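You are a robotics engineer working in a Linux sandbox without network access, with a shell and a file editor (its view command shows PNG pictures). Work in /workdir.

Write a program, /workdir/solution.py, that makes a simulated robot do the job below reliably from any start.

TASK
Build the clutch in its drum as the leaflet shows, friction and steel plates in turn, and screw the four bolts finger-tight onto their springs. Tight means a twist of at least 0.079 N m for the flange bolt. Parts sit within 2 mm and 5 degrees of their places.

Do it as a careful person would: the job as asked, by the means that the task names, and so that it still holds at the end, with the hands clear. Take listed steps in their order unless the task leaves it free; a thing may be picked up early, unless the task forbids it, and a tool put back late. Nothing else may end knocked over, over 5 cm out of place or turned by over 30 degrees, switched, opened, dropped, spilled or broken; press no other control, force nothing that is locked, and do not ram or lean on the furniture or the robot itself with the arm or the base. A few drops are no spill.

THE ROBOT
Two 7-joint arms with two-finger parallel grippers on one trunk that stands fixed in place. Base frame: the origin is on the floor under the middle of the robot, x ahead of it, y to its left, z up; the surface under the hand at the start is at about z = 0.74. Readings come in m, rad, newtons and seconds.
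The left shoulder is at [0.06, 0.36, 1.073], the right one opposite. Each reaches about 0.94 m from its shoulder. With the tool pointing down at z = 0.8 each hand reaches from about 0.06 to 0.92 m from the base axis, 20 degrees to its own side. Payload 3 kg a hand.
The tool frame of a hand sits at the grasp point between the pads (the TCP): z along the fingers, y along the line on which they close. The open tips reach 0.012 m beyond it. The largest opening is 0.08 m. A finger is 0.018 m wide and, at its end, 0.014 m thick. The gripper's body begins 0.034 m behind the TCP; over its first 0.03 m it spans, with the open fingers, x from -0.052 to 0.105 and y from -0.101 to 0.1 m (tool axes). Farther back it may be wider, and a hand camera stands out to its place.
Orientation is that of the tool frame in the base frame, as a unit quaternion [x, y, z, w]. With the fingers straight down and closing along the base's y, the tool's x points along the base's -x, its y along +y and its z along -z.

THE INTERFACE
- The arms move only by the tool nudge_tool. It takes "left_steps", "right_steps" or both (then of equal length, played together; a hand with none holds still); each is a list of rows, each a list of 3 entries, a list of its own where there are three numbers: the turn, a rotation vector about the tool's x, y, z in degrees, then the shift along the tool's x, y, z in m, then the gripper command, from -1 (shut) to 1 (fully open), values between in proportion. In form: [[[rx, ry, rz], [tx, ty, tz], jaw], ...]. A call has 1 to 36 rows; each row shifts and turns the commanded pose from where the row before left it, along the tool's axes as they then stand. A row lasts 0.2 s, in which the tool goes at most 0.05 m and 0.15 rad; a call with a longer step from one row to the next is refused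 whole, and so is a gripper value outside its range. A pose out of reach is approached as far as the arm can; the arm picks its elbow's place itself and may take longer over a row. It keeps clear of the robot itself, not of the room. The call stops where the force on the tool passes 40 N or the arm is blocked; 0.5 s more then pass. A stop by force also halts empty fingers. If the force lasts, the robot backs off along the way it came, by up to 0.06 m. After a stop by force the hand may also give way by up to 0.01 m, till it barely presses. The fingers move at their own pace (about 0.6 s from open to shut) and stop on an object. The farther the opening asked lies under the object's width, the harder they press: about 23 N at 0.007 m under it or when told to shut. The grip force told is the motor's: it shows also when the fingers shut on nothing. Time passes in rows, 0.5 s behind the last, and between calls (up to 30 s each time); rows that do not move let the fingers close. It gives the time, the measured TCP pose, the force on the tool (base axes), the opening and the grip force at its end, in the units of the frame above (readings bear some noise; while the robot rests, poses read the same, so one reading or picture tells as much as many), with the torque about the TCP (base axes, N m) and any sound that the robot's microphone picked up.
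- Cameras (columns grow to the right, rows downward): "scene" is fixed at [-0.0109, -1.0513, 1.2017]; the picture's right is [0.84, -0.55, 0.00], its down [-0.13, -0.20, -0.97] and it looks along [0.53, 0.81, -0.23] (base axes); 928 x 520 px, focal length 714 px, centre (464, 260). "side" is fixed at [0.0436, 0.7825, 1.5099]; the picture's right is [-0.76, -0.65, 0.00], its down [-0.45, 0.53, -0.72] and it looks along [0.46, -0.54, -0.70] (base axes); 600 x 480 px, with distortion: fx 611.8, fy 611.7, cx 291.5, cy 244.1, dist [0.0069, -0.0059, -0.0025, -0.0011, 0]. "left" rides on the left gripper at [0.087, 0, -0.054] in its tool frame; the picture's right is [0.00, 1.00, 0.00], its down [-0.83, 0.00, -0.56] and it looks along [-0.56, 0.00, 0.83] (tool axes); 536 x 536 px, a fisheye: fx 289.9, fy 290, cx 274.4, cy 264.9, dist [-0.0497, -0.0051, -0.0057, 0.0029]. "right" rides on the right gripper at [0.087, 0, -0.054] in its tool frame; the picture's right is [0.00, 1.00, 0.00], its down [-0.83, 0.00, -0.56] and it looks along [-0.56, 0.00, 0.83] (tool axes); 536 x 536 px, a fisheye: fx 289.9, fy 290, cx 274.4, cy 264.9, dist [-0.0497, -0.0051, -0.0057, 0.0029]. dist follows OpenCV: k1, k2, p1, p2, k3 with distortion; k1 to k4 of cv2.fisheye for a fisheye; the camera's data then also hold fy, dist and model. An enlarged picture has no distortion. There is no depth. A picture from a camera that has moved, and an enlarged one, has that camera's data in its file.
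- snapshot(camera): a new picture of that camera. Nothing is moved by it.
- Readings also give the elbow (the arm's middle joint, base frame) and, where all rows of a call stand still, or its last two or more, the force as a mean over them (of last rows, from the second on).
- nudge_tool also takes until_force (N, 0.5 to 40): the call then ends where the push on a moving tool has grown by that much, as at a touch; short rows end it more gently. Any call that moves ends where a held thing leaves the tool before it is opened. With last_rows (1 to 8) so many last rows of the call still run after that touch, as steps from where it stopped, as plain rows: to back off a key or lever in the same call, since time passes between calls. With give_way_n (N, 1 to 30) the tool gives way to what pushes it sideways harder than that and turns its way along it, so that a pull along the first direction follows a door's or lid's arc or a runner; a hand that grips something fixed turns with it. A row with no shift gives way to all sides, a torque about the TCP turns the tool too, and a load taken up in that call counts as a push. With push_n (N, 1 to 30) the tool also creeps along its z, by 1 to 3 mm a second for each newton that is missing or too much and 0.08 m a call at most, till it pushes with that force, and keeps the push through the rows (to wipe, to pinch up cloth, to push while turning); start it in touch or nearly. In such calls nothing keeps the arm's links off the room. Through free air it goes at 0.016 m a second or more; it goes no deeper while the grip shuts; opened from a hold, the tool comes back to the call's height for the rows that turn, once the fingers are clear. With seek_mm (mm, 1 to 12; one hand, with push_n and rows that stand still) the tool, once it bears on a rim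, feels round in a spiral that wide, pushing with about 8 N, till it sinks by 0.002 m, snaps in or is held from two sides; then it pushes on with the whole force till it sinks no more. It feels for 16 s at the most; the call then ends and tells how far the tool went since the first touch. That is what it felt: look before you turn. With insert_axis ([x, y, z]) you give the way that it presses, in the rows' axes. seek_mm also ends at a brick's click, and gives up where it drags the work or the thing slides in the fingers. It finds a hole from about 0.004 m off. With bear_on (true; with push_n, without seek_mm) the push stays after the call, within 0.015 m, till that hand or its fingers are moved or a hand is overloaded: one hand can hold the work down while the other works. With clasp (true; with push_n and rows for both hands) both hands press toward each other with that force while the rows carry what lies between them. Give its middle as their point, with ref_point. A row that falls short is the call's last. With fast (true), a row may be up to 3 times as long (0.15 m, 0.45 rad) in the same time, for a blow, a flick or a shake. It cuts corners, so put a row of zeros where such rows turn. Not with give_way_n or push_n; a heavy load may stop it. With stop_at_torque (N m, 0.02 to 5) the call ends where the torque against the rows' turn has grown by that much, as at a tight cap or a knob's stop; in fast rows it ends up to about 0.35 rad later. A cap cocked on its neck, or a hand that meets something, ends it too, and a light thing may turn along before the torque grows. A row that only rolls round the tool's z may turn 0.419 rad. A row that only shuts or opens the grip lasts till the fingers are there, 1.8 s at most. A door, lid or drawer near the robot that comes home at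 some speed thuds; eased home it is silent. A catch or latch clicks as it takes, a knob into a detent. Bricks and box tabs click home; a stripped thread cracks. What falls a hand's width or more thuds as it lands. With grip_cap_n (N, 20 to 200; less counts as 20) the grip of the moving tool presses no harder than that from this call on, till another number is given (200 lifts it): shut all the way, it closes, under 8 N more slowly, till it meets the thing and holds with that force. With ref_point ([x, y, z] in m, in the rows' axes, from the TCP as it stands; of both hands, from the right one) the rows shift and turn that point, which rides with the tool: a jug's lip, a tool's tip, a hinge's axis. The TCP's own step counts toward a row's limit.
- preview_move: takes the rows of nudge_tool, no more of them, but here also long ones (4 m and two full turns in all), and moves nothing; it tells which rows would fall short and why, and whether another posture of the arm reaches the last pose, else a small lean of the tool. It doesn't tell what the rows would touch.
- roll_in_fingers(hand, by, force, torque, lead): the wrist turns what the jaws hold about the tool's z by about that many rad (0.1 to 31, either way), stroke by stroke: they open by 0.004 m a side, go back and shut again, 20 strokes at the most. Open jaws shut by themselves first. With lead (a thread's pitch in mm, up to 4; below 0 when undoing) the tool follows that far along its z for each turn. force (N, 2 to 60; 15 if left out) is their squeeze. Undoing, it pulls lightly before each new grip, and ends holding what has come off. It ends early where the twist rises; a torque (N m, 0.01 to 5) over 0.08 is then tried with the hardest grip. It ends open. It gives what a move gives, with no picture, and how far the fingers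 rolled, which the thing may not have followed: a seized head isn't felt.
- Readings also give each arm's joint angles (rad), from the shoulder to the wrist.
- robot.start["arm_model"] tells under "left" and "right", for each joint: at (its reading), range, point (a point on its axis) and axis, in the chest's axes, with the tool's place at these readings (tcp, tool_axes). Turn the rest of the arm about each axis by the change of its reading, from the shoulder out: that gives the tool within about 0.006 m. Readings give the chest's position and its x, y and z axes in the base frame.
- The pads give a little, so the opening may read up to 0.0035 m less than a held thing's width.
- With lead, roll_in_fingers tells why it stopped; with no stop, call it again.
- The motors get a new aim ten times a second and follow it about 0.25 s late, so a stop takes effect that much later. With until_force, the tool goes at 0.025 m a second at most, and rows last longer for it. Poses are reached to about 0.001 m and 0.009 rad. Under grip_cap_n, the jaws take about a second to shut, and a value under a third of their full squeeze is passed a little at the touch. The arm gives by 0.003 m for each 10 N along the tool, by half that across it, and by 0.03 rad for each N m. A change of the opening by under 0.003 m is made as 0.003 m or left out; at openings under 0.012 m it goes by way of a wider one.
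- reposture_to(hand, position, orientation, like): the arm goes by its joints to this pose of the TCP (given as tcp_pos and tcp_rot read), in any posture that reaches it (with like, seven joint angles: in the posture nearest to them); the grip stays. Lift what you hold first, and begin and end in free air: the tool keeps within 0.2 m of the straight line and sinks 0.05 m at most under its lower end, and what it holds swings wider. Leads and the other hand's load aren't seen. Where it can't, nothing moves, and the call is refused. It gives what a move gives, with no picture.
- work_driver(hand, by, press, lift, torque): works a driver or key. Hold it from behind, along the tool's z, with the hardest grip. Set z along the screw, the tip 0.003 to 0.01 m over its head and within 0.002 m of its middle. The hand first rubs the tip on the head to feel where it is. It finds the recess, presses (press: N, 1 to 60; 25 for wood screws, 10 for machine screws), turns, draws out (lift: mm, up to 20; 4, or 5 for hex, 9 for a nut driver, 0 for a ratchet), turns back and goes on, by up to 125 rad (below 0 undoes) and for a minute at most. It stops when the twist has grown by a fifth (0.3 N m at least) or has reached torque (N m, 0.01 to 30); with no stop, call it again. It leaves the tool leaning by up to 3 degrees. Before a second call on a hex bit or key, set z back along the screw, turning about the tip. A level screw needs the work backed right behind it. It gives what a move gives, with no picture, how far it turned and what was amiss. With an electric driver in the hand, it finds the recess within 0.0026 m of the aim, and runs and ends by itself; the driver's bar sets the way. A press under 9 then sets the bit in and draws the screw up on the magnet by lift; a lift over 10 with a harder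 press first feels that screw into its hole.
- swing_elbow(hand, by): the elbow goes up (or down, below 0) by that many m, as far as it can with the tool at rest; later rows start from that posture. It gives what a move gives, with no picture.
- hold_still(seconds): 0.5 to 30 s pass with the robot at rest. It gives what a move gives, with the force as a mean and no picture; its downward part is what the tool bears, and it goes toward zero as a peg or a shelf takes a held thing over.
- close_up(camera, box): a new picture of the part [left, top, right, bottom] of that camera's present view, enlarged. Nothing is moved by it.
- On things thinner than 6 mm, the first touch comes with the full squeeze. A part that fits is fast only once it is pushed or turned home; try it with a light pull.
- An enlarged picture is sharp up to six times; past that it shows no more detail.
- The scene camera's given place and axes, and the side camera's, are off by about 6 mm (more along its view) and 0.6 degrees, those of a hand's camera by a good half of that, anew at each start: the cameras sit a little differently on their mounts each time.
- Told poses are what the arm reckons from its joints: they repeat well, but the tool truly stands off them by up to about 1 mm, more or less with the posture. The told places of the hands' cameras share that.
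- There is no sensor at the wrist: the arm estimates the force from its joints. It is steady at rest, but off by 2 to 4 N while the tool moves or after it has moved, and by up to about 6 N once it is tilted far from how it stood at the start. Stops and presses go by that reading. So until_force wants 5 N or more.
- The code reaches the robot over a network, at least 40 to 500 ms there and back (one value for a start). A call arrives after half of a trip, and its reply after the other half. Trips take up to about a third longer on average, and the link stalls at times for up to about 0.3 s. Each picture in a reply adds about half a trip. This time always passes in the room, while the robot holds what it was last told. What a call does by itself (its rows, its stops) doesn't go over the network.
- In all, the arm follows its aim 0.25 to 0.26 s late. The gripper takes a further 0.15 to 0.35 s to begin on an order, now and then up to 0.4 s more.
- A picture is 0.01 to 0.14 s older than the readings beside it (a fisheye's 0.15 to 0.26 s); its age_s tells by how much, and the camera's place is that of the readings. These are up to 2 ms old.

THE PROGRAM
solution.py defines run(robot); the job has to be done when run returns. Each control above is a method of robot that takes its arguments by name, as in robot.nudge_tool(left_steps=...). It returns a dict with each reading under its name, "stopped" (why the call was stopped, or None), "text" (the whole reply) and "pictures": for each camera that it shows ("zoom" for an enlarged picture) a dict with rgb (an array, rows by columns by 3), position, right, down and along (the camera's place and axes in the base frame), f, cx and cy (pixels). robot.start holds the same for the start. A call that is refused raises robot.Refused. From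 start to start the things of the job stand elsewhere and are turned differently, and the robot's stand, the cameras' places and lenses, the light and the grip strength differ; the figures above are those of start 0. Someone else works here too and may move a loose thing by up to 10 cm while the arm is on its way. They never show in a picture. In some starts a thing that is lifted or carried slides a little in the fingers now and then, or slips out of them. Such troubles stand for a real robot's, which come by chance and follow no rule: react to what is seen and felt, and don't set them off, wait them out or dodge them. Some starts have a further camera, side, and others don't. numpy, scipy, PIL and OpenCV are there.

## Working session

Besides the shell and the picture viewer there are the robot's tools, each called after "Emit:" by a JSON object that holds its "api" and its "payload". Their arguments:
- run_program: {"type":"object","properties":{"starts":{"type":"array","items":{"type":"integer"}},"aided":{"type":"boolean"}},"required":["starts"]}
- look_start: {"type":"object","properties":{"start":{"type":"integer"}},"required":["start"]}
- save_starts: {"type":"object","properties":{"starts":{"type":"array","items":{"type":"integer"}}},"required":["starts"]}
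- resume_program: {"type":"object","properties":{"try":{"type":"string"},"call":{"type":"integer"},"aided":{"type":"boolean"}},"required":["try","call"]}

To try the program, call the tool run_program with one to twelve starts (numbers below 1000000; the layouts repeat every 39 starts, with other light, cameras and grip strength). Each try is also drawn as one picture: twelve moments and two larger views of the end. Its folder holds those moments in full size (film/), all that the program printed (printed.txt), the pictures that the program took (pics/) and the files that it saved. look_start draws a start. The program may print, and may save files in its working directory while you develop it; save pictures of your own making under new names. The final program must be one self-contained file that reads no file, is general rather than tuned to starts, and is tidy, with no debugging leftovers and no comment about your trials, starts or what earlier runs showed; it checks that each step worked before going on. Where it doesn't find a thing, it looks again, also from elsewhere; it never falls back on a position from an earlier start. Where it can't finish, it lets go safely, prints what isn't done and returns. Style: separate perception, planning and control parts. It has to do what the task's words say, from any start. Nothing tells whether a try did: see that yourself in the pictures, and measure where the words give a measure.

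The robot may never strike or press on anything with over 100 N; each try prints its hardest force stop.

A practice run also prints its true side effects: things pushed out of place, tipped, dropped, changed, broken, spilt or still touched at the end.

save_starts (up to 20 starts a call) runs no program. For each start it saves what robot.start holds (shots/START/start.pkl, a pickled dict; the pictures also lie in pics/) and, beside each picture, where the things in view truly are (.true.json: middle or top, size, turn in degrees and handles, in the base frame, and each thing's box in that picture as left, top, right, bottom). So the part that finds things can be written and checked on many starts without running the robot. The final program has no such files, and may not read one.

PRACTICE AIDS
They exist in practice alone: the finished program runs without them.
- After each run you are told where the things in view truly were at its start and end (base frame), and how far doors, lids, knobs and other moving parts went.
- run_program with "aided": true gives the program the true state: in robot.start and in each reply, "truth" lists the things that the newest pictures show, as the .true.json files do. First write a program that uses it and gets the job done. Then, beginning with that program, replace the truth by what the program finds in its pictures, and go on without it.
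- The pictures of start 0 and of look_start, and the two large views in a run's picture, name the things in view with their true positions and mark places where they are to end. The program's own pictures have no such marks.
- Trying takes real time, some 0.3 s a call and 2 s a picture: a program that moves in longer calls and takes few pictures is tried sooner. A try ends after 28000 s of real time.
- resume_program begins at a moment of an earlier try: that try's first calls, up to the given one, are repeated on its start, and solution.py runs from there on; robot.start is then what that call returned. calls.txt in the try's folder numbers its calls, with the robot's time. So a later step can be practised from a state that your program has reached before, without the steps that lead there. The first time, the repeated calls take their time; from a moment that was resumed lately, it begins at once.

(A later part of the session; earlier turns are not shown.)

```bash
cd /workdir && cat src/g_job.py
```

```text
class Hands:
    """Both arms, and their ways among the things on the table."""

    def __init__(self, robot, scene):
        self.left, self.right = self.arms = Arm(robot, "left"), Arm(robot, "right")
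        self.reaches, self.scene = [arm.reach for arm in self.arms], scene

    def planner(self, arm, but=None):
        return Planner(arm.reach, self.scene.relief(but))

    def travel(self, arm, goal, load=None):
        bulk = carry(load.hold, load.shape.skin[::20]) if load else np.zeros((0, 3))
        arm.move(*self.planner(arm).route(arm.pose, goal, max(arm.opening, arm.gap), bulk), pace=0.7 if load else 1.0)

    def park(self, arm):
        berth = hand_pose((620, 560 * arm.reach.outward, self.scene.level + 310), 0)
        if length(place(berth) - place(arm.pose)) > 20:
            self.travel(arm, berth)

    def make_room_for(self, arm):
        self.park(self.right if arm is self.left else self.left)


# ======================================================================================
# The job: looking about
# ======================================================================================

class Lookout:
    """Takes the cameras where they see well, and keeps the scene up to date."""

    def __init__(self, hands):
        self.hands, self.scene = hands, hands.scene

    def overhead_view(self, arm, middle, aside):
        """A view straight down on a strip of the table."""
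        level, tiles = self.scene.level, []
        eye = np.array([600, middle + aside, level + 390])
        if arm.table_colour is None:
            arm.move(hand_pose(eye, 0) @ shift(-place(arm.mount)))
            arm.calibrate()
        arm.opening = 80
        for rows, pitch in (((865,), 0), ((635, 405), 24)):
            self.hands.travel(arm, hand_pose(eye, 0, pitch) @ shift(-place(arm.mount)))
            tiles += [arm.look(grid(1, 1, 1, 0) * (120, 132, 0) + (x, middle + y, level)) for x in rows for y in (-127, 127)]
        view = overhead(tiles, np.array([290, middle - 255]), np.array([980, middle + 255]), level, 1.7)
        arm.table_colour = view.table_colour = table_colour_in(view)
        return view

    def close_views(self, thing, margin, arm=None, yaw=0.0, pair=False):
        """Views of a thing by that arm, or by the other if it sees far better. A small thing is seen from two places."""
        framed = thing.outline(margin)
        distance = 130 + 1.1 * length(framed - thing.middle, axis=1).max()
        points = carry(thing.pose, thing.shape.skin[::len(thing.shape.skin) // 60])
        relief, asides = self.scene.relief(thing), (-48, 48) if pair or thing.shape.small else (0,)
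        options = [(*Planner(one.reach, relief).viewpoints(points, distance, yaw, asides), one) for one in self.hands.arms]
        cost, poses, arm = min(options, key=lambda option: option[0] + 3 * (option[2] is not (arm or self.hands.left)))
        if np.isinf(cost):
            raise Setback(f"no hand can look at the {thing.shape.name}")
        self.hands.make_room_for(arm)
        views = []
        for pose in sorted(poses, key=lambda pose: length(place(pose) - place(arm.pose))):
            self.hands.travel(arm, pose)
            if arm.opening < 80:
                arm.set_opening(80)
            views.append(arm.look(framed))
        return views

    def untwist(self, arm, thing):
        if not arm.untwisted:
            arm.mount = turn(-find_twist(thing, self.close_views(thing, 10, arm, pair=True)) * Z) @ arm.mount
            arm.untwisted = True

    def inspect(self, thing, arm=None, yaw=0.0):
        """Corrects a loose thing's pose from close views, and tells whether it is there."""
        views = self.close_views(thing, 16, arm, yaw)
        found = recognise(thing, views, neighbours(self.scene.things(thing), thing.middle))
        if found.support > 0.45:
            thing.pose, thing.support = found.pose, found.support
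        return found.support > 0.45

    def look_into_drum(self, part, attempt):
        """The part that is in that place or hangs above it, if there is one. Each attempt looks from another side."""
        views = self.close_views(part, 16, yaw=wrap(70 * attempt, 200), pair=True)
        return find_in_drum(part, views, [self.scene.drum] + self.scene.built)

    def survey(self, attempt):
        """Finds anew what lies on the table, and looks again from elsewhere while something that matters is missing."""
        scene = self.scene
        remembered, scene.loose = scene.loose, []
        for aside in np.roll((0, 90, -90), attempt):
            self.search(aside, remembered)
            if scene.next_shape() not in scene.missing() and (scene.built or not scene.missing()):
                break
        if not scene.drum:
            raise Setback("the drum is not in view")

    def search(self, aside, remembered):
        scene, (left, right) = self.scene, self.hands.arms
        views = [self.overhead_view(left, 520, aside), self.overhead_view(right, -220, aside)]
        self.hands.park(right)
        views.append(self.overhead_view(left, 150, aside))
        if not scene.drum:
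            drum = find_drum(views, scene.level)
            if not drum or drum.support < 0.45:
                return
            scene.drum, scene.leaflet = drum, find_leaflet(views, drum)
        self.untwist(left, scene.drum)
        round_drum = self.close_views(scene.drum, 10, yaw=aside, pair=True)
        if not scene.built:
            scene.drum = locate(DRUM, [scene.drum.pose], grid(1, 4, 4, 6), 1, round_drum, (5, 5, 5, 0.001, 0.001, 2))
            scene.level = scene.drum.pose[2, 3] - 0.4
        if not scene.boards:
            scene.boards, scene.pegboards = find_boards(views, scene.level)
        self.take_stock(filter(None, (find_again(thing, views + round_drum, scene.things()) for thing in remembered)))
        for height, leans in ((0, ()), (0, (12, 24, 36, 48, 60)), (DRUM_TOP - 15, (12, 24))):
            large = [shape for shape in scene.missing() if not shape.small]
            self.take_stock([thing for view in views if large for thing in find_large_parts(view, large, scene.level + height, leans)])
        plates = [thing for thing in scene.loose if thing.shape in PLATE_PITCH]
        rails = [find_rails([min(views, key=lambda view: abs(view.camera[1, 3] - thing.pose[1, 3]))], place(thing.pose),
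                            scene.level, neighbours(plates, thing.middle))
                 for thing in plates if all(length(thing.middle - place(known.pose)) > 60 for known in scene.rails)]
        scene.rails += [thing for thing in rails if thing.support > 0.4]
        if plates:
            self.untwist(right, min(plates, key=lambda thing: length(thing.middle - right.reach.shoulder)))
        small, ground = [shape for shape in scene.missing() if shape.small], scene.relief()
        self.take_stock([thing for view in views + round_drum if small for thing in find_small_parts(view, small, ground, scene.things())])

    def take_stock(self, sightings):
        """Enters the best sightings as loose parts, as many as are missing; doubtful ones get a close look first."""
        def crowded(thing, room):
            """Whether another part is that near: any small one as seen from above, or a large one of the same shape."""
            return any(length((thing.middle - other.middle) * (1, 1, not thing.shape.small)) < room
                       for other in self.scene.loose + self.scene.built
                       if other is not thing and (other.shape is thing.shape or other.shape.small and thing.shape.small))

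        def is_new(thing):
            return not crowded(thing, 10)

        def doubtful(thing):
            return thing.support < (0.62 if thing.shape.small else 0.5) or lean(thing.pose) > 10 or crowded(thing, thing.shape.radius + 18)

        for thing in sorted(sightings, key=lambda thing: doubtful(thing) - thing.support):
            if is_new(thing) and thing.shape in self.scene.missing():
                self.scene.loose.append(thing)
                if doubtful(thing) and not (self.inspect(thing) and is_new(thing)):
                    self.scene.loose.remove(thing)


# ======================================================================================
# The job: handling the parts
# ======================================================================================

class Load:
    """A part in a hand: its pose in the tool frame, and where it was taken from."""

    def __init__(self, arm, shape, hold, origin):
        self.arm, self.shape, self.hold, self.origin = arm, shape, hold, origin

    @property
    def thing(self):
        return Thing(self.shape, self.arm.pose @ self.hold)

    def tool_for(self, pose):
        return pose @ inverse(self.hold)

    def check(self):
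        """Corrects the pose in the hand by what the camera sees."""
        view = self.arm.look(self.thing.outline(9))
        held = recognise_held(self.shape, self.hold, view)
        if held.support < 0.4:
            raise Setback(f"the {self.shape.name} is not in the hand as it should be")
        seen = inverse(view.tool) @ held.pose
        self.hold = seen @ turn(-heading(inverse(self.hold) @ seen) * Z) if self.shape.small else seen


class Fitter:
    """Grips parts, carries them, and puts them in."""

    FINGER_TIGHT = 0.16

    def __init__(self, hands):
        self.hands, self.scene, self.load = hands, hands.scene, None

    def pick(self, arm, move):
        """Grips and lifts a thing, after a last look at it."""
        thing, grasp, tool = move.thing, move.grasp, move.start @ move.grasp.tool
        self.hands.make_room_for(arm)
        arm.opening = self.hands.planner(arm, thing).opening(tool, grasp.width)
        back = shift(25 * way_in(move.start, tool))
        self.hands.travel(arm, back @ tool)
        offset = find_offset(thing, arm.look(thing.outline(10)), neighbours(self.scene.things(thing), thing.middle))
        if offset is None:
            raise Setback(f"the {thing.shape.name} has moved")
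        start, tool = offset @ move.start, offset @ tool
        arm.trim(back @ tool, 0.4)
        arm.feel_to(tool)
        if length(place(arm.pose) - place(tool)) > 2.5:
            raise Setback(f"the fingers met something on their way to the {thing.shape.name}")
        if grasp.press:
            arm.move(raised(arm.pose, -grasp.press), pace=0.02)
        if not arm.holds_something() or grasp.firm and not -3.5 < arm.gap - grasp.width < 2.2:
            raise Setback(f"the fingers did not close on the {thing.shape.name}")
        hold = inverse(arm.pose) @ start
        self.load = Load(arm, thing.shape, shift(-carry(hold, place(grasp.tool))[1] * Y) @ hold, start)
        self.scene.loose.remove(thing)
        arm.move(raised(arm.pose, 30), pace=0.3)

    def set_down(self, goal, firm):
        """Lowers the load till it touches, and lets go of it. A firmly held one is set straight first."""
        load, arm = self.load, self.load.arm
        self.hands.travel(arm, load.tool_for(raised(goal, 25)), load)
        if firm:
            load.check()
            arm.move(load.tool_for(raised(goal, 10)), pace=0.5)
            arm.trim(load.tool_for(raised(goal, 10)))
        arm.feel_to(load.tool_for(raised(goal, -0.5 if firm else -3)), 6)
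        self.scene.loose.append(load.thing)
        self.let_go(arm, self.scene.loose[-1])

    def let_go(self, arm, thing):
        self.load = None
        arm.set_opening(self.hands.planner(arm, thing).opening(raised(arm.pose, 2), arm.gap + 1))
        arm.move(shift(25 * way_in(thing.pose, arm.pose)) @ arm.pose, pace=0.3)

    def insert(self, seat):
        """Lines the load up over its seat and lowers it as far as the fingers can take it."""
        load, arm, fitting = self.load, self.load.arm, FITTINGS[self.load.shape]
        self.hands.travel(arm, load.tool_for(self.scene.drum.pose @ at_height(seat, fitting.hover + 4)), load)
        for _ in range(3):
            load.check()
            clutch = find_clutch(self.scene, arm.look(self.scene.drum.outline()), load.thing)
            hover, end = (load.tool_for(clutch @ at_height(seat, height)) for height in (fitting.hover, fitting.release))
            arm.move(hover, pace=0.5)
            arm.trim(hover)
            arm.feel_to(raised(end, 0 if load.shape in PLATE_PITCH else -1))
            if arm.pose[2, 3] > end[2, 3] + fitting.short and load.shape not in PLATE_PITCH:
                arm.seek(3)
            if arm.pose[2, 3] < end[2, 3] + fitting.short:
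                if load.shape is STEEL:
                    arm.trim(end)
                return load.thing
            arm.move(at_height(arm.pose, hover[2, 3]), pace=0.3)
        raise Setback(f"the {load.shape.name} does not go into its place")

    def ease_down(self, plate):
        """Strokes a plate that hangs on the hub or the drum down and off its hold."""
        arm, drum = self.hands.left, self.scene.drum.pose
        high = -unit(axis(plate.pose) * (1, 1, 0))
        tool = min((hand_pose(carry(drum, (HUB_TOP + 0.7 + TIP) * Z), bearing(high) + way) for way in (-90, 90)),
                   key=lambda pose: arm.reach.strain(pose) + abs(arm.reach.yaw(pose)) / 120)
        self.hands.make_room_for(arm)
        self.hands.travel(arm, shift(30 * Z - 2 * high) @ tool)
        arm.set_opening(74)
        for offset in (5 * Z - 2 * high, 2 * high):
            arm.feel_to(shift(offset) @ tool, 6)
        twist = wrap(heading(drum) - heading(plate.pose), plate.shape.period)
        arm.follow([arm.pose @ shift(polar(1.5, 45 * k)) @ turn((3 * np.sin(k / 2) - twist * min(1, k / 8)) * Z) for k in range(25)])
        arm.move(raised(arm.pose, 30), pace=0.3)

    def tighten(self, arm, bolt):
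        """Screws down a bolt that stands in its post, taking it anew from straight above if need be."""
        head = carry(bolt.pose, 24.6 * Z)
        turner = min(self.hands.arms, key=lambda one: length(head - one.reach.shoulder))
        tool = turner.reach.upright(head, turner.reach.yaw(turner.pose))
        miss = inverse(tool) @ arm.pose
        if length(place(miss)) > 1.5 or lean(miss) > 3.5:
            if self.load:
                self.let_go(arm, bolt)
            self.hands.make_room_for(turner)
            turner.opening = 26
            self.hands.travel(turner, raised(tool, 25))
            turner.trim(raised(tool, 25))
            turner.feel_to(tool)
        self.load = None
        stops = filter(None, (turner.screw(31, self.FINGER_TIGHT) for _ in range(7)))
        firm = any("torque asked" in stop or earlier for earlier, stop in enumerate(stops))
        self.let_go(turner, bolt)
        if not firm:
            raise Setback("the bolt did not get tight")

    def free_hands(self):
        """Takes the hands up into free air, and sets down what is still held."""
        if self.load and not self.load.arm.holds_something():
            self.load = None
        load = self.load
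        for arm in self.hands.arms:
            if not load or arm is not load.arm:
                arm.set_opening(max(arm.opening, arm.gap + 6 * (arm.opening == 0)))
            if arm.cramped:
                arm.unwind(self.scene.level + 220)
            elif arm.pose[2, 3] < self.scene.level + 130:
                arm.move(raised(arm.pose, 40), pace=0.3)
        if load:
            self.set_down(self.hands.planner(load.arm).refuge(Thing(load.shape, load.origin), load.hold, self.scene), firm=False)


# ======================================================================================
# The job as a whole
# ======================================================================================

class Job:
    PATIENCE = 8

    def __init__(self, robot):
        self.scene = Scene()
        self.hands = Hands(robot, self.scene)
        self.lookout, self.fitter = Lookout(self.hands), Fitter(self.hands)
        self.setbacks, self.tried_grips, self.pending = 0, [], None

    def make(self, move):
        """Carries a move out, planned anew after a close look at its thing; tells whether it ended in the drum."""
        thing, arm = move.thing, getattr(self.hands, move.side)
        if not self.lookout.inspect(thing, arm, arm.reach.yaw(move.start @ move.grasp.tool)):
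            raise Setback(f"the {thing.shape.name} is no longer where it was")
        move = plan_transfer([thing], self.scene, self.hands.reaches, self.tried_grips, thing.shape is self.scene.next_shape())
        if not move:
            return False
        arm = getattr(self.hands, move.side)
        self.tried_grips.append(move.start @ move.grasp.tool)
        self.fitter.pick(arm, move)
        if not move.to_seat:
            self.fitter.set_down(move.goal, move.grasp.firm)
            return False
        self.pending = built_in(thing.shape, inverse(self.scene.drum.pose) @ move.goal, self.scene)
        finish = self.fitter.tighten if thing.shape is BOLT else self.fitter.let_go
        finish(arm, self.fitter.insert(self.pending.seat))
        return True

    def settle(self, tight):
        """Helps the pending part home if it hangs, and enters it as built in once it is seen in its place."""
        part, scene = self.pending, self.scene
        for attempt in range(4):
            found = self.lookout.look_into_drum(part, self.setbacks + attempt)
            if not found:
                return
            if part.shape is BOLT and not tight and found.pose[2, 3] < scene.level + FITTINGS[BOLT].release + 2:
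                self.fitter.tighten(self.hands.left, found)
                tight = True
            elif length(found.middle - part.middle) < 2.2 and lean(found.pose) < (6 if part.shape.small else 2):
                scene.built.append(part)
                scene.loose, self.pending = [thing for thing in scene.loose if length((thing.middle - part.middle)[:2]) > 10], None
                return
            elif part.shape in PLATE_PITCH and attempt < 3:
                self.fitter.ease_down(found)
            else:
                scene.loose.append(found)
                return

    def drum_is_free(self, shape):
        """Whether a plate that went missing on its way is seen not to lie on the stack."""
        lost = self.pending and shape in PLATE_PITCH and shape in self.scene.missing()
        return not lost or self.lookout.look_into_drum(self.scene.built[-1], self.setbacks)

    def fit_part(self, shape):
        """Brings one part of that shape into the clutch."""
        scene = self.scene
        for _ in range(10):
            things = [thing for thing in scene.loose if thing.shape is shape]
            if not things or not self.drum_is_free(shape):
                raise Setback(f"a {shape.name} is nowhere to be seen")
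            move = shape is HUB and plan_ahead(scene, self.hands.reaches, self.tried_grips)
            move = move or plan_next(things, scene, self.hands.reaches, self.tried_grips)
            if not move:
                break
            if self.make(move):
                self.settle(tight=True)
                if self.pending:
                    raise Setback(f"the {shape.name} does not sit in its place")
                return
        raise Setback(f"the {shape.name} cannot be brought to the drum")

    def next_step(self):
        if self.setbacks:
            self.fitter.free_hands()
        if self.pending:
            self.settle(tight=False)
            if not self.pending:
                return
        if self.setbacks or all(thing.shape is not self.scene.next_shape() for thing in self.scene.loose):
            self.lookout.survey(self.setbacks)
        self.fit_part(self.scene.next_shape())

    def work(self):
        """Builds as much of the clutch as it can; gives the parts that are left."""
        while self.scene.next_shape() and self.setbacks < self.PATIENCE:
            try:
                self.next_step()
                self.setbacks, self.tried_grips = 0, []
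            except Setback as setback:
                print(f"Setback: {setback}.")
                self.setbacks += 1
        for step in [self.fitter.free_hands] + [functools.partial(self.hands.park, arm) for arm in self.hands.arms]:
            with contextlib.suppress(Setback):
                step()
        return ORDER[len(self.scene.built):]


def run(robot):
    left_over = Job(robot).work()
    if left_over:
        print("Not fitted: " + ", ".join(shape.name for shape in left_over) + ".")
    else:
        print("The clutch is built and its four bolts are tight.")
```

```bash
cd /workdir && cat src/e_planning.py
```

```text
# ======================================================================================
# Planning: where the parts belong, how they can be gripped, and where the hands can go
# ======================================================================================

# Heights over the drum's foot: where a part is lined up, where it is let go, and how far short of that it may stop.
Fitting = collections.namedtuple("Fitting", "hover release short")
FITTINGS = {HUB: Fitting(72, 33.1, 2), FRICTION: Fitting(87, 69, 2), STEEL: Fitting(87, 69.5, 2),
            PIN: Fitting(64, 50.6, 3), COVER: Fitting(86, 54.2, 3), SPRING: Fitting(87, 63.8, 6), BOLT: Fitting(95, 77.2, 1.5)}
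STACK_FOOT, PLATE_PITCH, BOLT_HOME = 37.3, {FRICTION: 2.9, STEEL: 1.7}, 71.3

Grasp = collections.namedtuple("Grasp", "cost tool width firm press", defaults=(True, 0))
Transfer = collections.namedtuple("Transfer", "cost side thing grasp start goal to_seat", defaults=6 * [None])


def built_in(shape, seat, scene):
    """The next part of that shape as it sits in the end, once it has been let go over that seat."""
    height = BOLT_HOME if shape is BOLT else FITTINGS[shape].release
    if shape in PLATE_PITCH:
        height = STACK_FOOT + sum(PLATE_PITCH.get(thing.shape, 0) for thing in scene.built)
    return Thing(shape, scene.drum.pose @ at_height(seat, height), seat=at_height(seat, height))


def seats(shape, built):
    """Where the fingers may put the next part of that shape, in the drum's frame. Bolts go in crosswise."""
    if shape not in (SPRING, BOLT):
        return [shift(FITTINGS[shape].release * Z)]
    taken = [place(thing.seat) * (1, 1, 0) for thing in built if thing.shape is shape]
    free = [post for post in POSTS if all(length(post - other) > 5 for other in taken)]
    return [shift(post + FITTINGS[shape].release * Z) for post in ([-taken[0]] if shape is BOLT and len(taken) == 1 else free)]


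def pinch(lowest, pitch, aside=0.0, reach=0.0, roll=0.0):
    """A tool pose in a part's frame: the pads come down to `lowest`, and their middle is `aside` off the grip line."""
    middle = lowest + 8 * np.cos(np.radians(pitch)) + 9 * abs(np.sin(np.radians(pitch)))
    return shift((aside, reach, middle)) @ DOWN @ turn((roll, pitch, 0)) @ shift((8 - TIP) * Z)


def stem_grasps(width, foot, top, needed, depths):
    """Grips on a round or six-sided stretch of a small part, of which the pads should cover the needed length."""
    heights, found = span(foot, top, 0.25), []
    for lowest, pitch, aside in itertools.product(depths, spread(90, 5), spread(8, 2)):
        tool = pinch(lowest, pitch, aside)
        x, _, z = carry(inverse(tool), heights[:, None] * Z).T
        covered = np.clip(np.min([9 - abs(x), TIP - z, z + 5], axis=0) / 3, 0, 1).mean() * (top - foot) / needed
        if covered > 0.45:
            cost = abs(pitch) / 12 + abs(aside) / 5 + abs(lowest - depths[0]) / 4 + 8 * max(0, 1 - covered)
            found.append(Grasp(cost, tool, width))
    return found


def flange_grasps(width, height):
    return [Grasp(10 - depth / 2 + abs(aside) / 4, shift(height * Z) @ DOWN @ turn(pitch * Y) @ shift((aside, 0, depth - TIP)), width)
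            for pitch in spread(150, 10) for depth in (4, 5.5, 7) for aside in spread(5, 2.5)]


@functools.cache
def grasps(shape):
    """The ways to grip a shape, the surest first. Each holds for every turn in which the shape looks alike."""
    if shape in PLATE_PITCH:
        reach, width = (52.5, 17.5) if shape is FRICTION else (47.4, 13.2)
        found = [Grasp(cost + abs(roll) / 2 + abs(pitch) / 3, pinch(lowest, pitch, 0, reach, roll) @ way, width, press=2 * (lowest > 0))
                 for lowest, cost in ((-2.5, 0), (-1, 3), (0.6, 12)) for roll in (0, -6, 6) for pitch in spread(30, 10)
                 for way in spun(np.eye(4), 360, 180) if lowest < -2 or not (pitch or roll)]
    elif shape is HUB:
        found = [Grasp(abs(pitch) / 6, turn(45 * Z) @ pinch(29.8, pitch), 64.4) for pitch in spread(21, 7)]
    elif shape is COVER:
        found = [Grasp(abs(pitch) / 10, pinch(14.8, pitch), 22.9) for pitch in spread(42, 7)]
    elif shape is PIN:
        found = stem_grasps(7.9, 9.1, 24, 8, (13, 10, 17)) + flange_grasps(18, 8)
    elif shape is BOLT:
        found = stem_grasps(12, 19.85, 27.85, 5.5, (20.5, 22.5)) + flange_grasps(19, 19)
    else:
        found = stem_grasps(16.4, 0, 26, 9, (15, 19, 11, 7, 3))
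    return sorted(found, key=lambda grasp: grasp.cost)


def grabs(thing):
    """Rough grips on a small thing that lies awkwardly. It may turn as the fingers close."""
    skin, found = carry(thing.pose, thing.shape.skin[::7]), []
    for yaw, pitch, aside, depth in itertools.product(range(0, 360, 10), spread(45, 15), spread(9, 3), (1, 3, 5)):
        tool = hand_pose(skin.mean(0), yaw, pitch) @ shift((aside, 0, depth - TIP))
        x, y, z = carry(inverse(tool), skin).T
        low, high = np.sort(y[(abs(x) < 9) & (z < TIP)])[[0, -1]]
        cost = 16 + abs(pitch) / 15 + abs(aside) / 2 - depth + (high - low) / 4
        found.append(Grasp(cost, inverse(thing.pose) @ tool @ shift((low + high) / 2 * Y), high - low, False))
    return sorted(found, key=lambda grasp: grasp.cost)


def alike_poses(shape, pose, step):
    """All poses in which the shape offers the same hold to the fingers."""
    if shape.small and lean(pose) > 10:
        pose = pose @ turn(bearing(pose[2, :2]) * Z)
    ends = [pose]
    if shape in (SPRING, FRICTION, STEEL):
        ends = [end for end in (pose, pose @ shift(shape.height * Z) @ DOWN) if lean(end) < 125]
    return [way for end in ends for way in spun(end, 360, step if shape.small else shape.period)]


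def way_in(part, tool):
    """The direction in which the open fingers can leave a part, or come to it."""
    way = Z + 0.5 * axis(part)
    return unit(way - tool[:3, 1] * (way @ tool[:3, 1]))


def free_spots(relief, radius):
    """A few open places on the table that both hands reach."""
    spots = grid(20, 100, 180, 0) + (480, 0, relief.level + 1)
    room = sum(relief.depth(spots[:, None] + tube_skin(0, 0, 0, radius + more, 0, 0, 8)) < 0 for more in (15, 40, 70, 110))
    merit, found = np.where(room > 0, room - length(spots[:, :2] - (480, 0), axis=1) / 300, 0), []
    while merit.max() > 0 and len(found) < 3:
        found.append(spots[merit.argmax()] - Z)
        merit[length(spots - found[-1], axis=1) < 70] = 0
    return found


def rests(thing, scene, relief, attitude):
    """Poses in which a thing can be set down in that attitude, to be gripped anew. Plates go on empty rails."""
    shape = thing.shape
    if shape in PLATE_PITCH:
        empty = [rails.pose for rails in scene.rails if relief.depth(carry(raised(rails.pose, 2), shape.skin[::5]), 2) < 0]
        return [end for pose in sorted(empty, key=lambda pose: length(place(pose)[:2] * (1, 2)))[:1]
                if length(place(pose) - thing.middle) > 10 for end in alike_poses(shape, pose, 0)]
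    corners = carry(attitude, shape.hull)
    attitude = shift(-np.r_[corners[:, :2].mean(0), corners[:, 2].min()]) @ attitude
    return [way @ attitude for spot in free_spots(relief, shape.radius) for way in spun(shift(spot), 360, 30)]


def hand_pose(point, yaw, pitch=0.0):
    return shift(point) @ turn(yaw * Z) @ DOWN @ turn(pitch * Y)


class Reach:
    """What one arm can reach, and its straight ways between poses."""

    UPPER_ARM, FOREARM, STRETCH, WRIST_BACK, WRIST_ASIDE, ROLL = 326.6, 392.8, 719.4, 206.8, 88.0, 160.0
    BALL = unit(box_skin((-1, -1, -1), (1, 1, 1), 0.4))

    def __init__(self, start, side):
        self.shoulder = 1000 * np.add(start["chest position"], start["arm_model"][side]["point"][0])
        self.side, self.outward = side, 1 if side == "left" else -1

    def middle_yaw(self, point):
        """The yaw of the hand at which the last joint stands in the middle of its range."""
        return bearing(point - self.shoulder) - 45 * self.outward

    def yaw(self, tool):
        middle = self.middle_yaw(place(tool))
        return middle + wrap(heading(tool @ DOWN) - middle)

    def wrist(self, tool):
        """The point where forearm and wrist meet, and the way to it from the tool's axis."""
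        centre = place(tool) - self.WRIST_BACK * axis(tool)
        inward = unit(np.cross(axis(tool), np.cross(self.shoulder - centre, axis(tool))))
        return centre + self.WRIST_ASIDE * inward, inward

    def skin(self, tool, opening):
        """Points on the fingers, the hand and the wrist."""
        joint, inward = self.wrist(tool)
        across = 75 * np.cross(inward, axis(tool))
        return np.vstack([carry(tool, finger_skin(round(opening))), carry(tool, HAND_SKIN),
                          joint + 70 * self.BALL, joint + across + 50 * self.BALL, joint - across + 50 * self.BALL])

    def bend(self, tool):
        """By how much the hand is bent in from the forearm when the elbow is up. Below 0 the wrist may flip over."""
        outward = unit((place(tool) - self.shoulder) * (1, 1, 0))
        tilt = np.arctan2((axis(tool) * outward).sum(-1), -tool[..., 2, 2])
        ahead = ((place(tool) - self.shoulder) * outward).sum(-1) - self.WRIST_BACK * np.sin(tilt) - self.WRIST_ASIDE * np.cos(tilt)
        above = tool[..., 2, 3] - self.shoulder[2] - self.WRIST_BACK * tool[..., 2, 2] - self.WRIST_ASIDE * np.sin(tilt)
        away = np.hypot(ahead, above)
        fold = np.arccos(np.clip((self.FOREARM ** 2 + away ** 2 - self.UPPER_ARM ** 2) / (2 * self.FOREARM * away), -1, 1))
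        return 77.9 + np.degrees(np.arctan2(above, ahead) - fold - tilt)

    def strain(self, tool):
        """Near 0 where the arm is at ease, more towards its limits, and infinite beyond them."""
        tilt, spare = lean(tool @ DOWN), self.STRETCH - length(self.wrist(tool)[0] - self.shoulder, axis=-1)
        roll, bend = abs(self.yaw(tool) - self.middle_yaw(place(tool))) + tilt / 3, self.bend(tool)
        return np.where((spare < 3) | (roll > self.ROLL) | (tilt > 64) | (bend < 0), np.inf,
                        25 / np.maximum(3, spare) + np.maximum(0, roll - 120) / 30 + (tilt / 40) ** 2 + np.maximum(0, 15 - bend) / 6)

    def upright(self, point, yaw):
        """The hand with the middle of its pads at the point, leaning no more than it must to reach there."""
        outward = unit((point - self.shoulder) * (1, 1, 0))
        poses = [shift(point) @ turn(tilt * np.cross(outward, Z)) @ hand_pose((TIP - 4) * Z, yaw) for tilt in range(12)]
        return next((pose for pose in poses if length(self.wrist(pose)[0] - self.shoulder) < self.STRETCH - 6), poses[-1])

    def glide(self, start, goal, pace=1.0):
        """Poses for the rows of a straight move that starts and ends softly."""
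        ends = [np.r_[place(tool), rotation_of(swing(-Z, axis(tool))), self.yaw(tool)] for tool in (start, goal)]
        change = ends[1] - ends[0]
        count = int(max(length(change[:3]) / 30, (length(change[3:6]) + abs(change[6])) / 5.2) / pace) + 1
        shares = (1 - np.cos(np.pi * np.arange(1, count + 1) / count)) / 2
        return [shift(at[:3]) @ turn(at[3:6]) @ turn(at[6] * Z) @ DOWN for at in ends[0] + shares[:, None] * change]


class Planner:
    """Chooses poses and ways for one arm among the things on the table."""

    CROWDING = {8: 0, 5: 0.3, 3: 1, 2: 2, 1: 4, 0: 8, -1: np.inf}

    def __init__(self, reach, relief, tried=()):
        self.reach, self.relief, self.tried = reach, relief, tried

    def crowding(self, tool, opening):
        """0 with room all round the hand, more the tighter it gets, and infinite if it hits something."""
        if self.relief.depth(carry(tool, finger_skin(round(opening))), 0) > 0:
            return np.inf
        return self.CROWDING[self.relief.clearance(self.reach.skin(tool, opening))]

    def opening(self, tool, width):
        """How far to open the fingers round something of that width."""
        return min((width + more for more in (14, 10, 7, 5)), key=lambda opening: self.crowding(tool, opening) - opening / 10)

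    def awkwardness(self, thing, tools):
        """What speaks against gripping a thing in these poses, apart from the room round it."""
        slope = abs(tools[:, 2, 1])
        cost = self.reach.strain(tools) + np.where(thing.shape.small & (slope > 0.36), np.inf, 6 * slope) + abs(self.reach.yaw(tools)) / 300
        if thing.shape is BOLT:
            cost += abs(wrap(bearing(tools[:, :3, 1] @ thing.pose[:3, :3]), 60)) / 12
        for other in self.tried:
            cost += 4 * (length(place(tools - other), axis=1) < 6) * (length((tools - other)[:, :3, :3], axis=(1, 2)) < 0.5)
        return cost

    def roomiest(self, parts, grasp, costs, limit):
        """Among the poses of a part, the one whose cost and crowding are least, if that is under the limit."""
        best = np.inf, None
        for index in np.argsort(costs):
            if costs[index] >= limit:
                break
            part, crowding = parts[index], 0
            for way in (0, 8, 16, 25) if lean(part) > 5 else (0,):
                if costs[index] + crowding < limit:
                    tool = shift(way * way_in(part, part @ grasp.tool)) @ part @ grasp.tool
                    crowding = max(crowding, self.crowding(tool, grasp.width + 5))
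            if costs[index] + crowding < limit:
                limit = costs[index] + crowding
                best = limit, part
        return best

    def transfer(self, thing, options, starts, ends, detours, best):
        """The best way to take a thing to one of the ends in one grip, if that beats the best so far."""
        for grasp in options:
            cost = grasp.cost + 2 * (self.reach.side == "right")
            if cost + 1 >= best.cost or len(ends) == 0:
                break
            picks = self.awkwardness(thing, starts @ grasp.tool)
            puts = detours + self.reach.strain(ends @ grasp.tool) + abs(self.reach.yaw(ends @ grasp.tool)) / 120
            pick, start = self.roomiest(starts, grasp, cost + picks + puts.min(), best.cost)
            if start is not None:
                total, goal = self.roomiest(ends, grasp, pick - puts.min() + puts, best.cost)
                if goal is not None:
                    best = Transfer(total, self.reach.side, thing, grasp, start, goal)
        return best

    def refuge(self, thing, hold, scene):
        """Where to put a held thing that cannot go on: a plate goes back, anything else into the open."""
        ends = [] if thing.shape in PLATE_PITCH else rests(thing, scene, self.relief, thing.pose)
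        return min(ends, key=lambda end: self.reach.strain(end @ inverse(hold)) + self.crowding(raised(end, 5) @ inverse(hold), 40),
                   default=thing.pose)

    def viewpoints(self, points, distance, yaw, asides):
        """The cost of looking at the points, and the hand poses side by side that show them best."""
        def cost(tool):
            sight = unit(place(tool @ CAMERA_MOUNT) - points)
            hidden = self.relief.depth(points[:, None] + sight[:, None] * np.arange(12, 110, 2)[:, None], 1) > 0
            poor_sight = 12 * hidden.mean() + 15 * max(0, sight[:, 2].mean() - 0.92)
            return self.crowding(raised(tool, -15), 80) + 2 * self.reach.strain(tool) + poor_sight + abs(self.reach.yaw(tool) - yaw) / 150

        back = shift(-place(CAMERA_MOUNT) - distance * axis(turn(-17 * Y)))
        rows = [[hand_pose(points.mean(0), yaw + more, pitch) @ back @ shift(aside * Y) for aside in asides]
                for more in range(-180, 180, 30) for pitch in (0, 15, -15, -30)]
        return min(((np.mean([cost(tool) for tool in row]), row) for row in rows), key=lambda option: option[0])

    def route(self, start, goal, opening, load):
        """Corners of a way up, over and down to the goal that keeps the hand and its load above everything."""
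        def at(tool, height):
            return raised(tool, max(0, height - tool[2, 3]))

        options = []
        for inward in (0, 90, 180):
            corners = [start] + [shift(-inward * X) @ end for end in (start, goal) if inward] + [goal]
            tools = [start] + [tool for a, b in zip(corners, corners[1:]) for tool in self.reach.glide(a, b, 0.4)]
            height = 18 + max(tool[2, 3] + self.relief.depth(np.vstack([self.reach.skin(tool, opening), carry(tool, load)]))
                              for tool in tools)
            overreach = sum(np.isinf(self.reach.strain(at(tool, height))) for tool in tools)
            options.append((height + inward / 2 + 50 * overreach, [at(corner, height) for corner in corners] + [goal]))
        return min(options, key=lambda option: option[0])[1]


def plan_transfer(things, scene, reaches, tried, to_seat=True):
    """The best next move of any of the things: into its seat, or else to a place where it can be gripped better."""
    best = Transfer(np.inf)
    for thing in things:
        shape, relief = thing.shape, scene.relief(thing)
        aims = [(0, end) for seat in seats(shape, scene.built) * to_seat for end in alike_poses(shape, scene.drum.pose @ seat, 15)]
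        aims += [(7, end) for end in rests(thing, scene, relief, np.eye(4))]
        aims += [(slant / 3 - 2 * end[0, 2], end) for slant in shape.resting_leans if slant < lean(thing.pose) + 30
                 for attitude in spun(turn(slant * Y), 360, 180) for end in rests(thing, scene, relief, attitude)]
        detours, ends = (np.array([aim[k] for aim in aims]) for k in (0, 1))
        planners = [Planner(reach, relief, tried) for reach in reaches]
        for planner in planners:
            best = planner.transfer(thing, grasps(shape), np.array(alike_poses(shape, thing.pose, 10)), ends, detours, best)
        for planner in planners if shape.small and best.cost > 30 else ():
            ends = np.reshape(rests(thing, scene, relief, thing.pose), (-1, 4, 4))
            best = planner.transfer(thing, grabs(thing), thing.pose[None], ends, 12 - 2 * ends[:, 0, 2], best)
    return best._replace(to_seat=scene.on_drum(place(best.goal))) if best.thing else None


def plan_next(things, scene, reaches, tried):
    """The next move towards fitting one of the things. If none can be gripped, a neighbour is to be moved away."""
    def urgency(thing):
        """What lies on the drum goes first, then stray plates, and lying springs, which need the room between the posts."""
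        stray = thing.shape in PLATE_PITCH and all(length(thing.middle - place(rails.pose)) > 15 for rails in scene.rails)
        return 2 * scene.on_drum(thing.middle, thing.shape.radius) + (stray or thing.shape is SPRING and lean(thing.pose) > 45)

    things = sorted(things, key=lambda thing: (-urgency(thing), lean(thing.pose) > 10, length(thing.middle - reaches[0].shoulder)))
    plans = (plan_transfer(list(group), scene, reaches, tried) for _, group in itertools.groupby(things, urgency))
    distances = {other: min(length(other.middle - thing.middle) - thing.shape.radius for thing in things) - other.shape.radius
                 for other in scene.loose if other not in things}
    clearings = (plan_transfer([other], scene, reaches, tried, to_seat=False)
                 for other in sorted(distances, key=distances.get) if distances[other] < 60)
    return next(filter(None, itertools.chain(plans, clearings)), None)


def plan_ahead(scene, reaches, tried):
    """A move that takes a small part away from the drum before the growing clutch shuts it in."""
    later = copy.copy(scene)
    later.built = list(scene.built)
    for index, shape in list(enumerate(ORDER))[len(scene.built):]:
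        for thing in scene.loose if shape.small and shape not in ORDER[index + 1:] else ():
            if thing.shape is shape and scene.on_drum(thing.middle, 100):
                later.loose = [thing]
                cost = (plan_transfer([thing], later, reaches, tried) or Transfer(np.inf)).cost
                move = cost > 16 and plan_transfer([thing], scene, reaches, tried, to_seat=False)
                if move and move.cost < cost - 3:
                    return move
        later.built.append(built_in(shape, seats(shape, later.built)[0], later))
    return None
```

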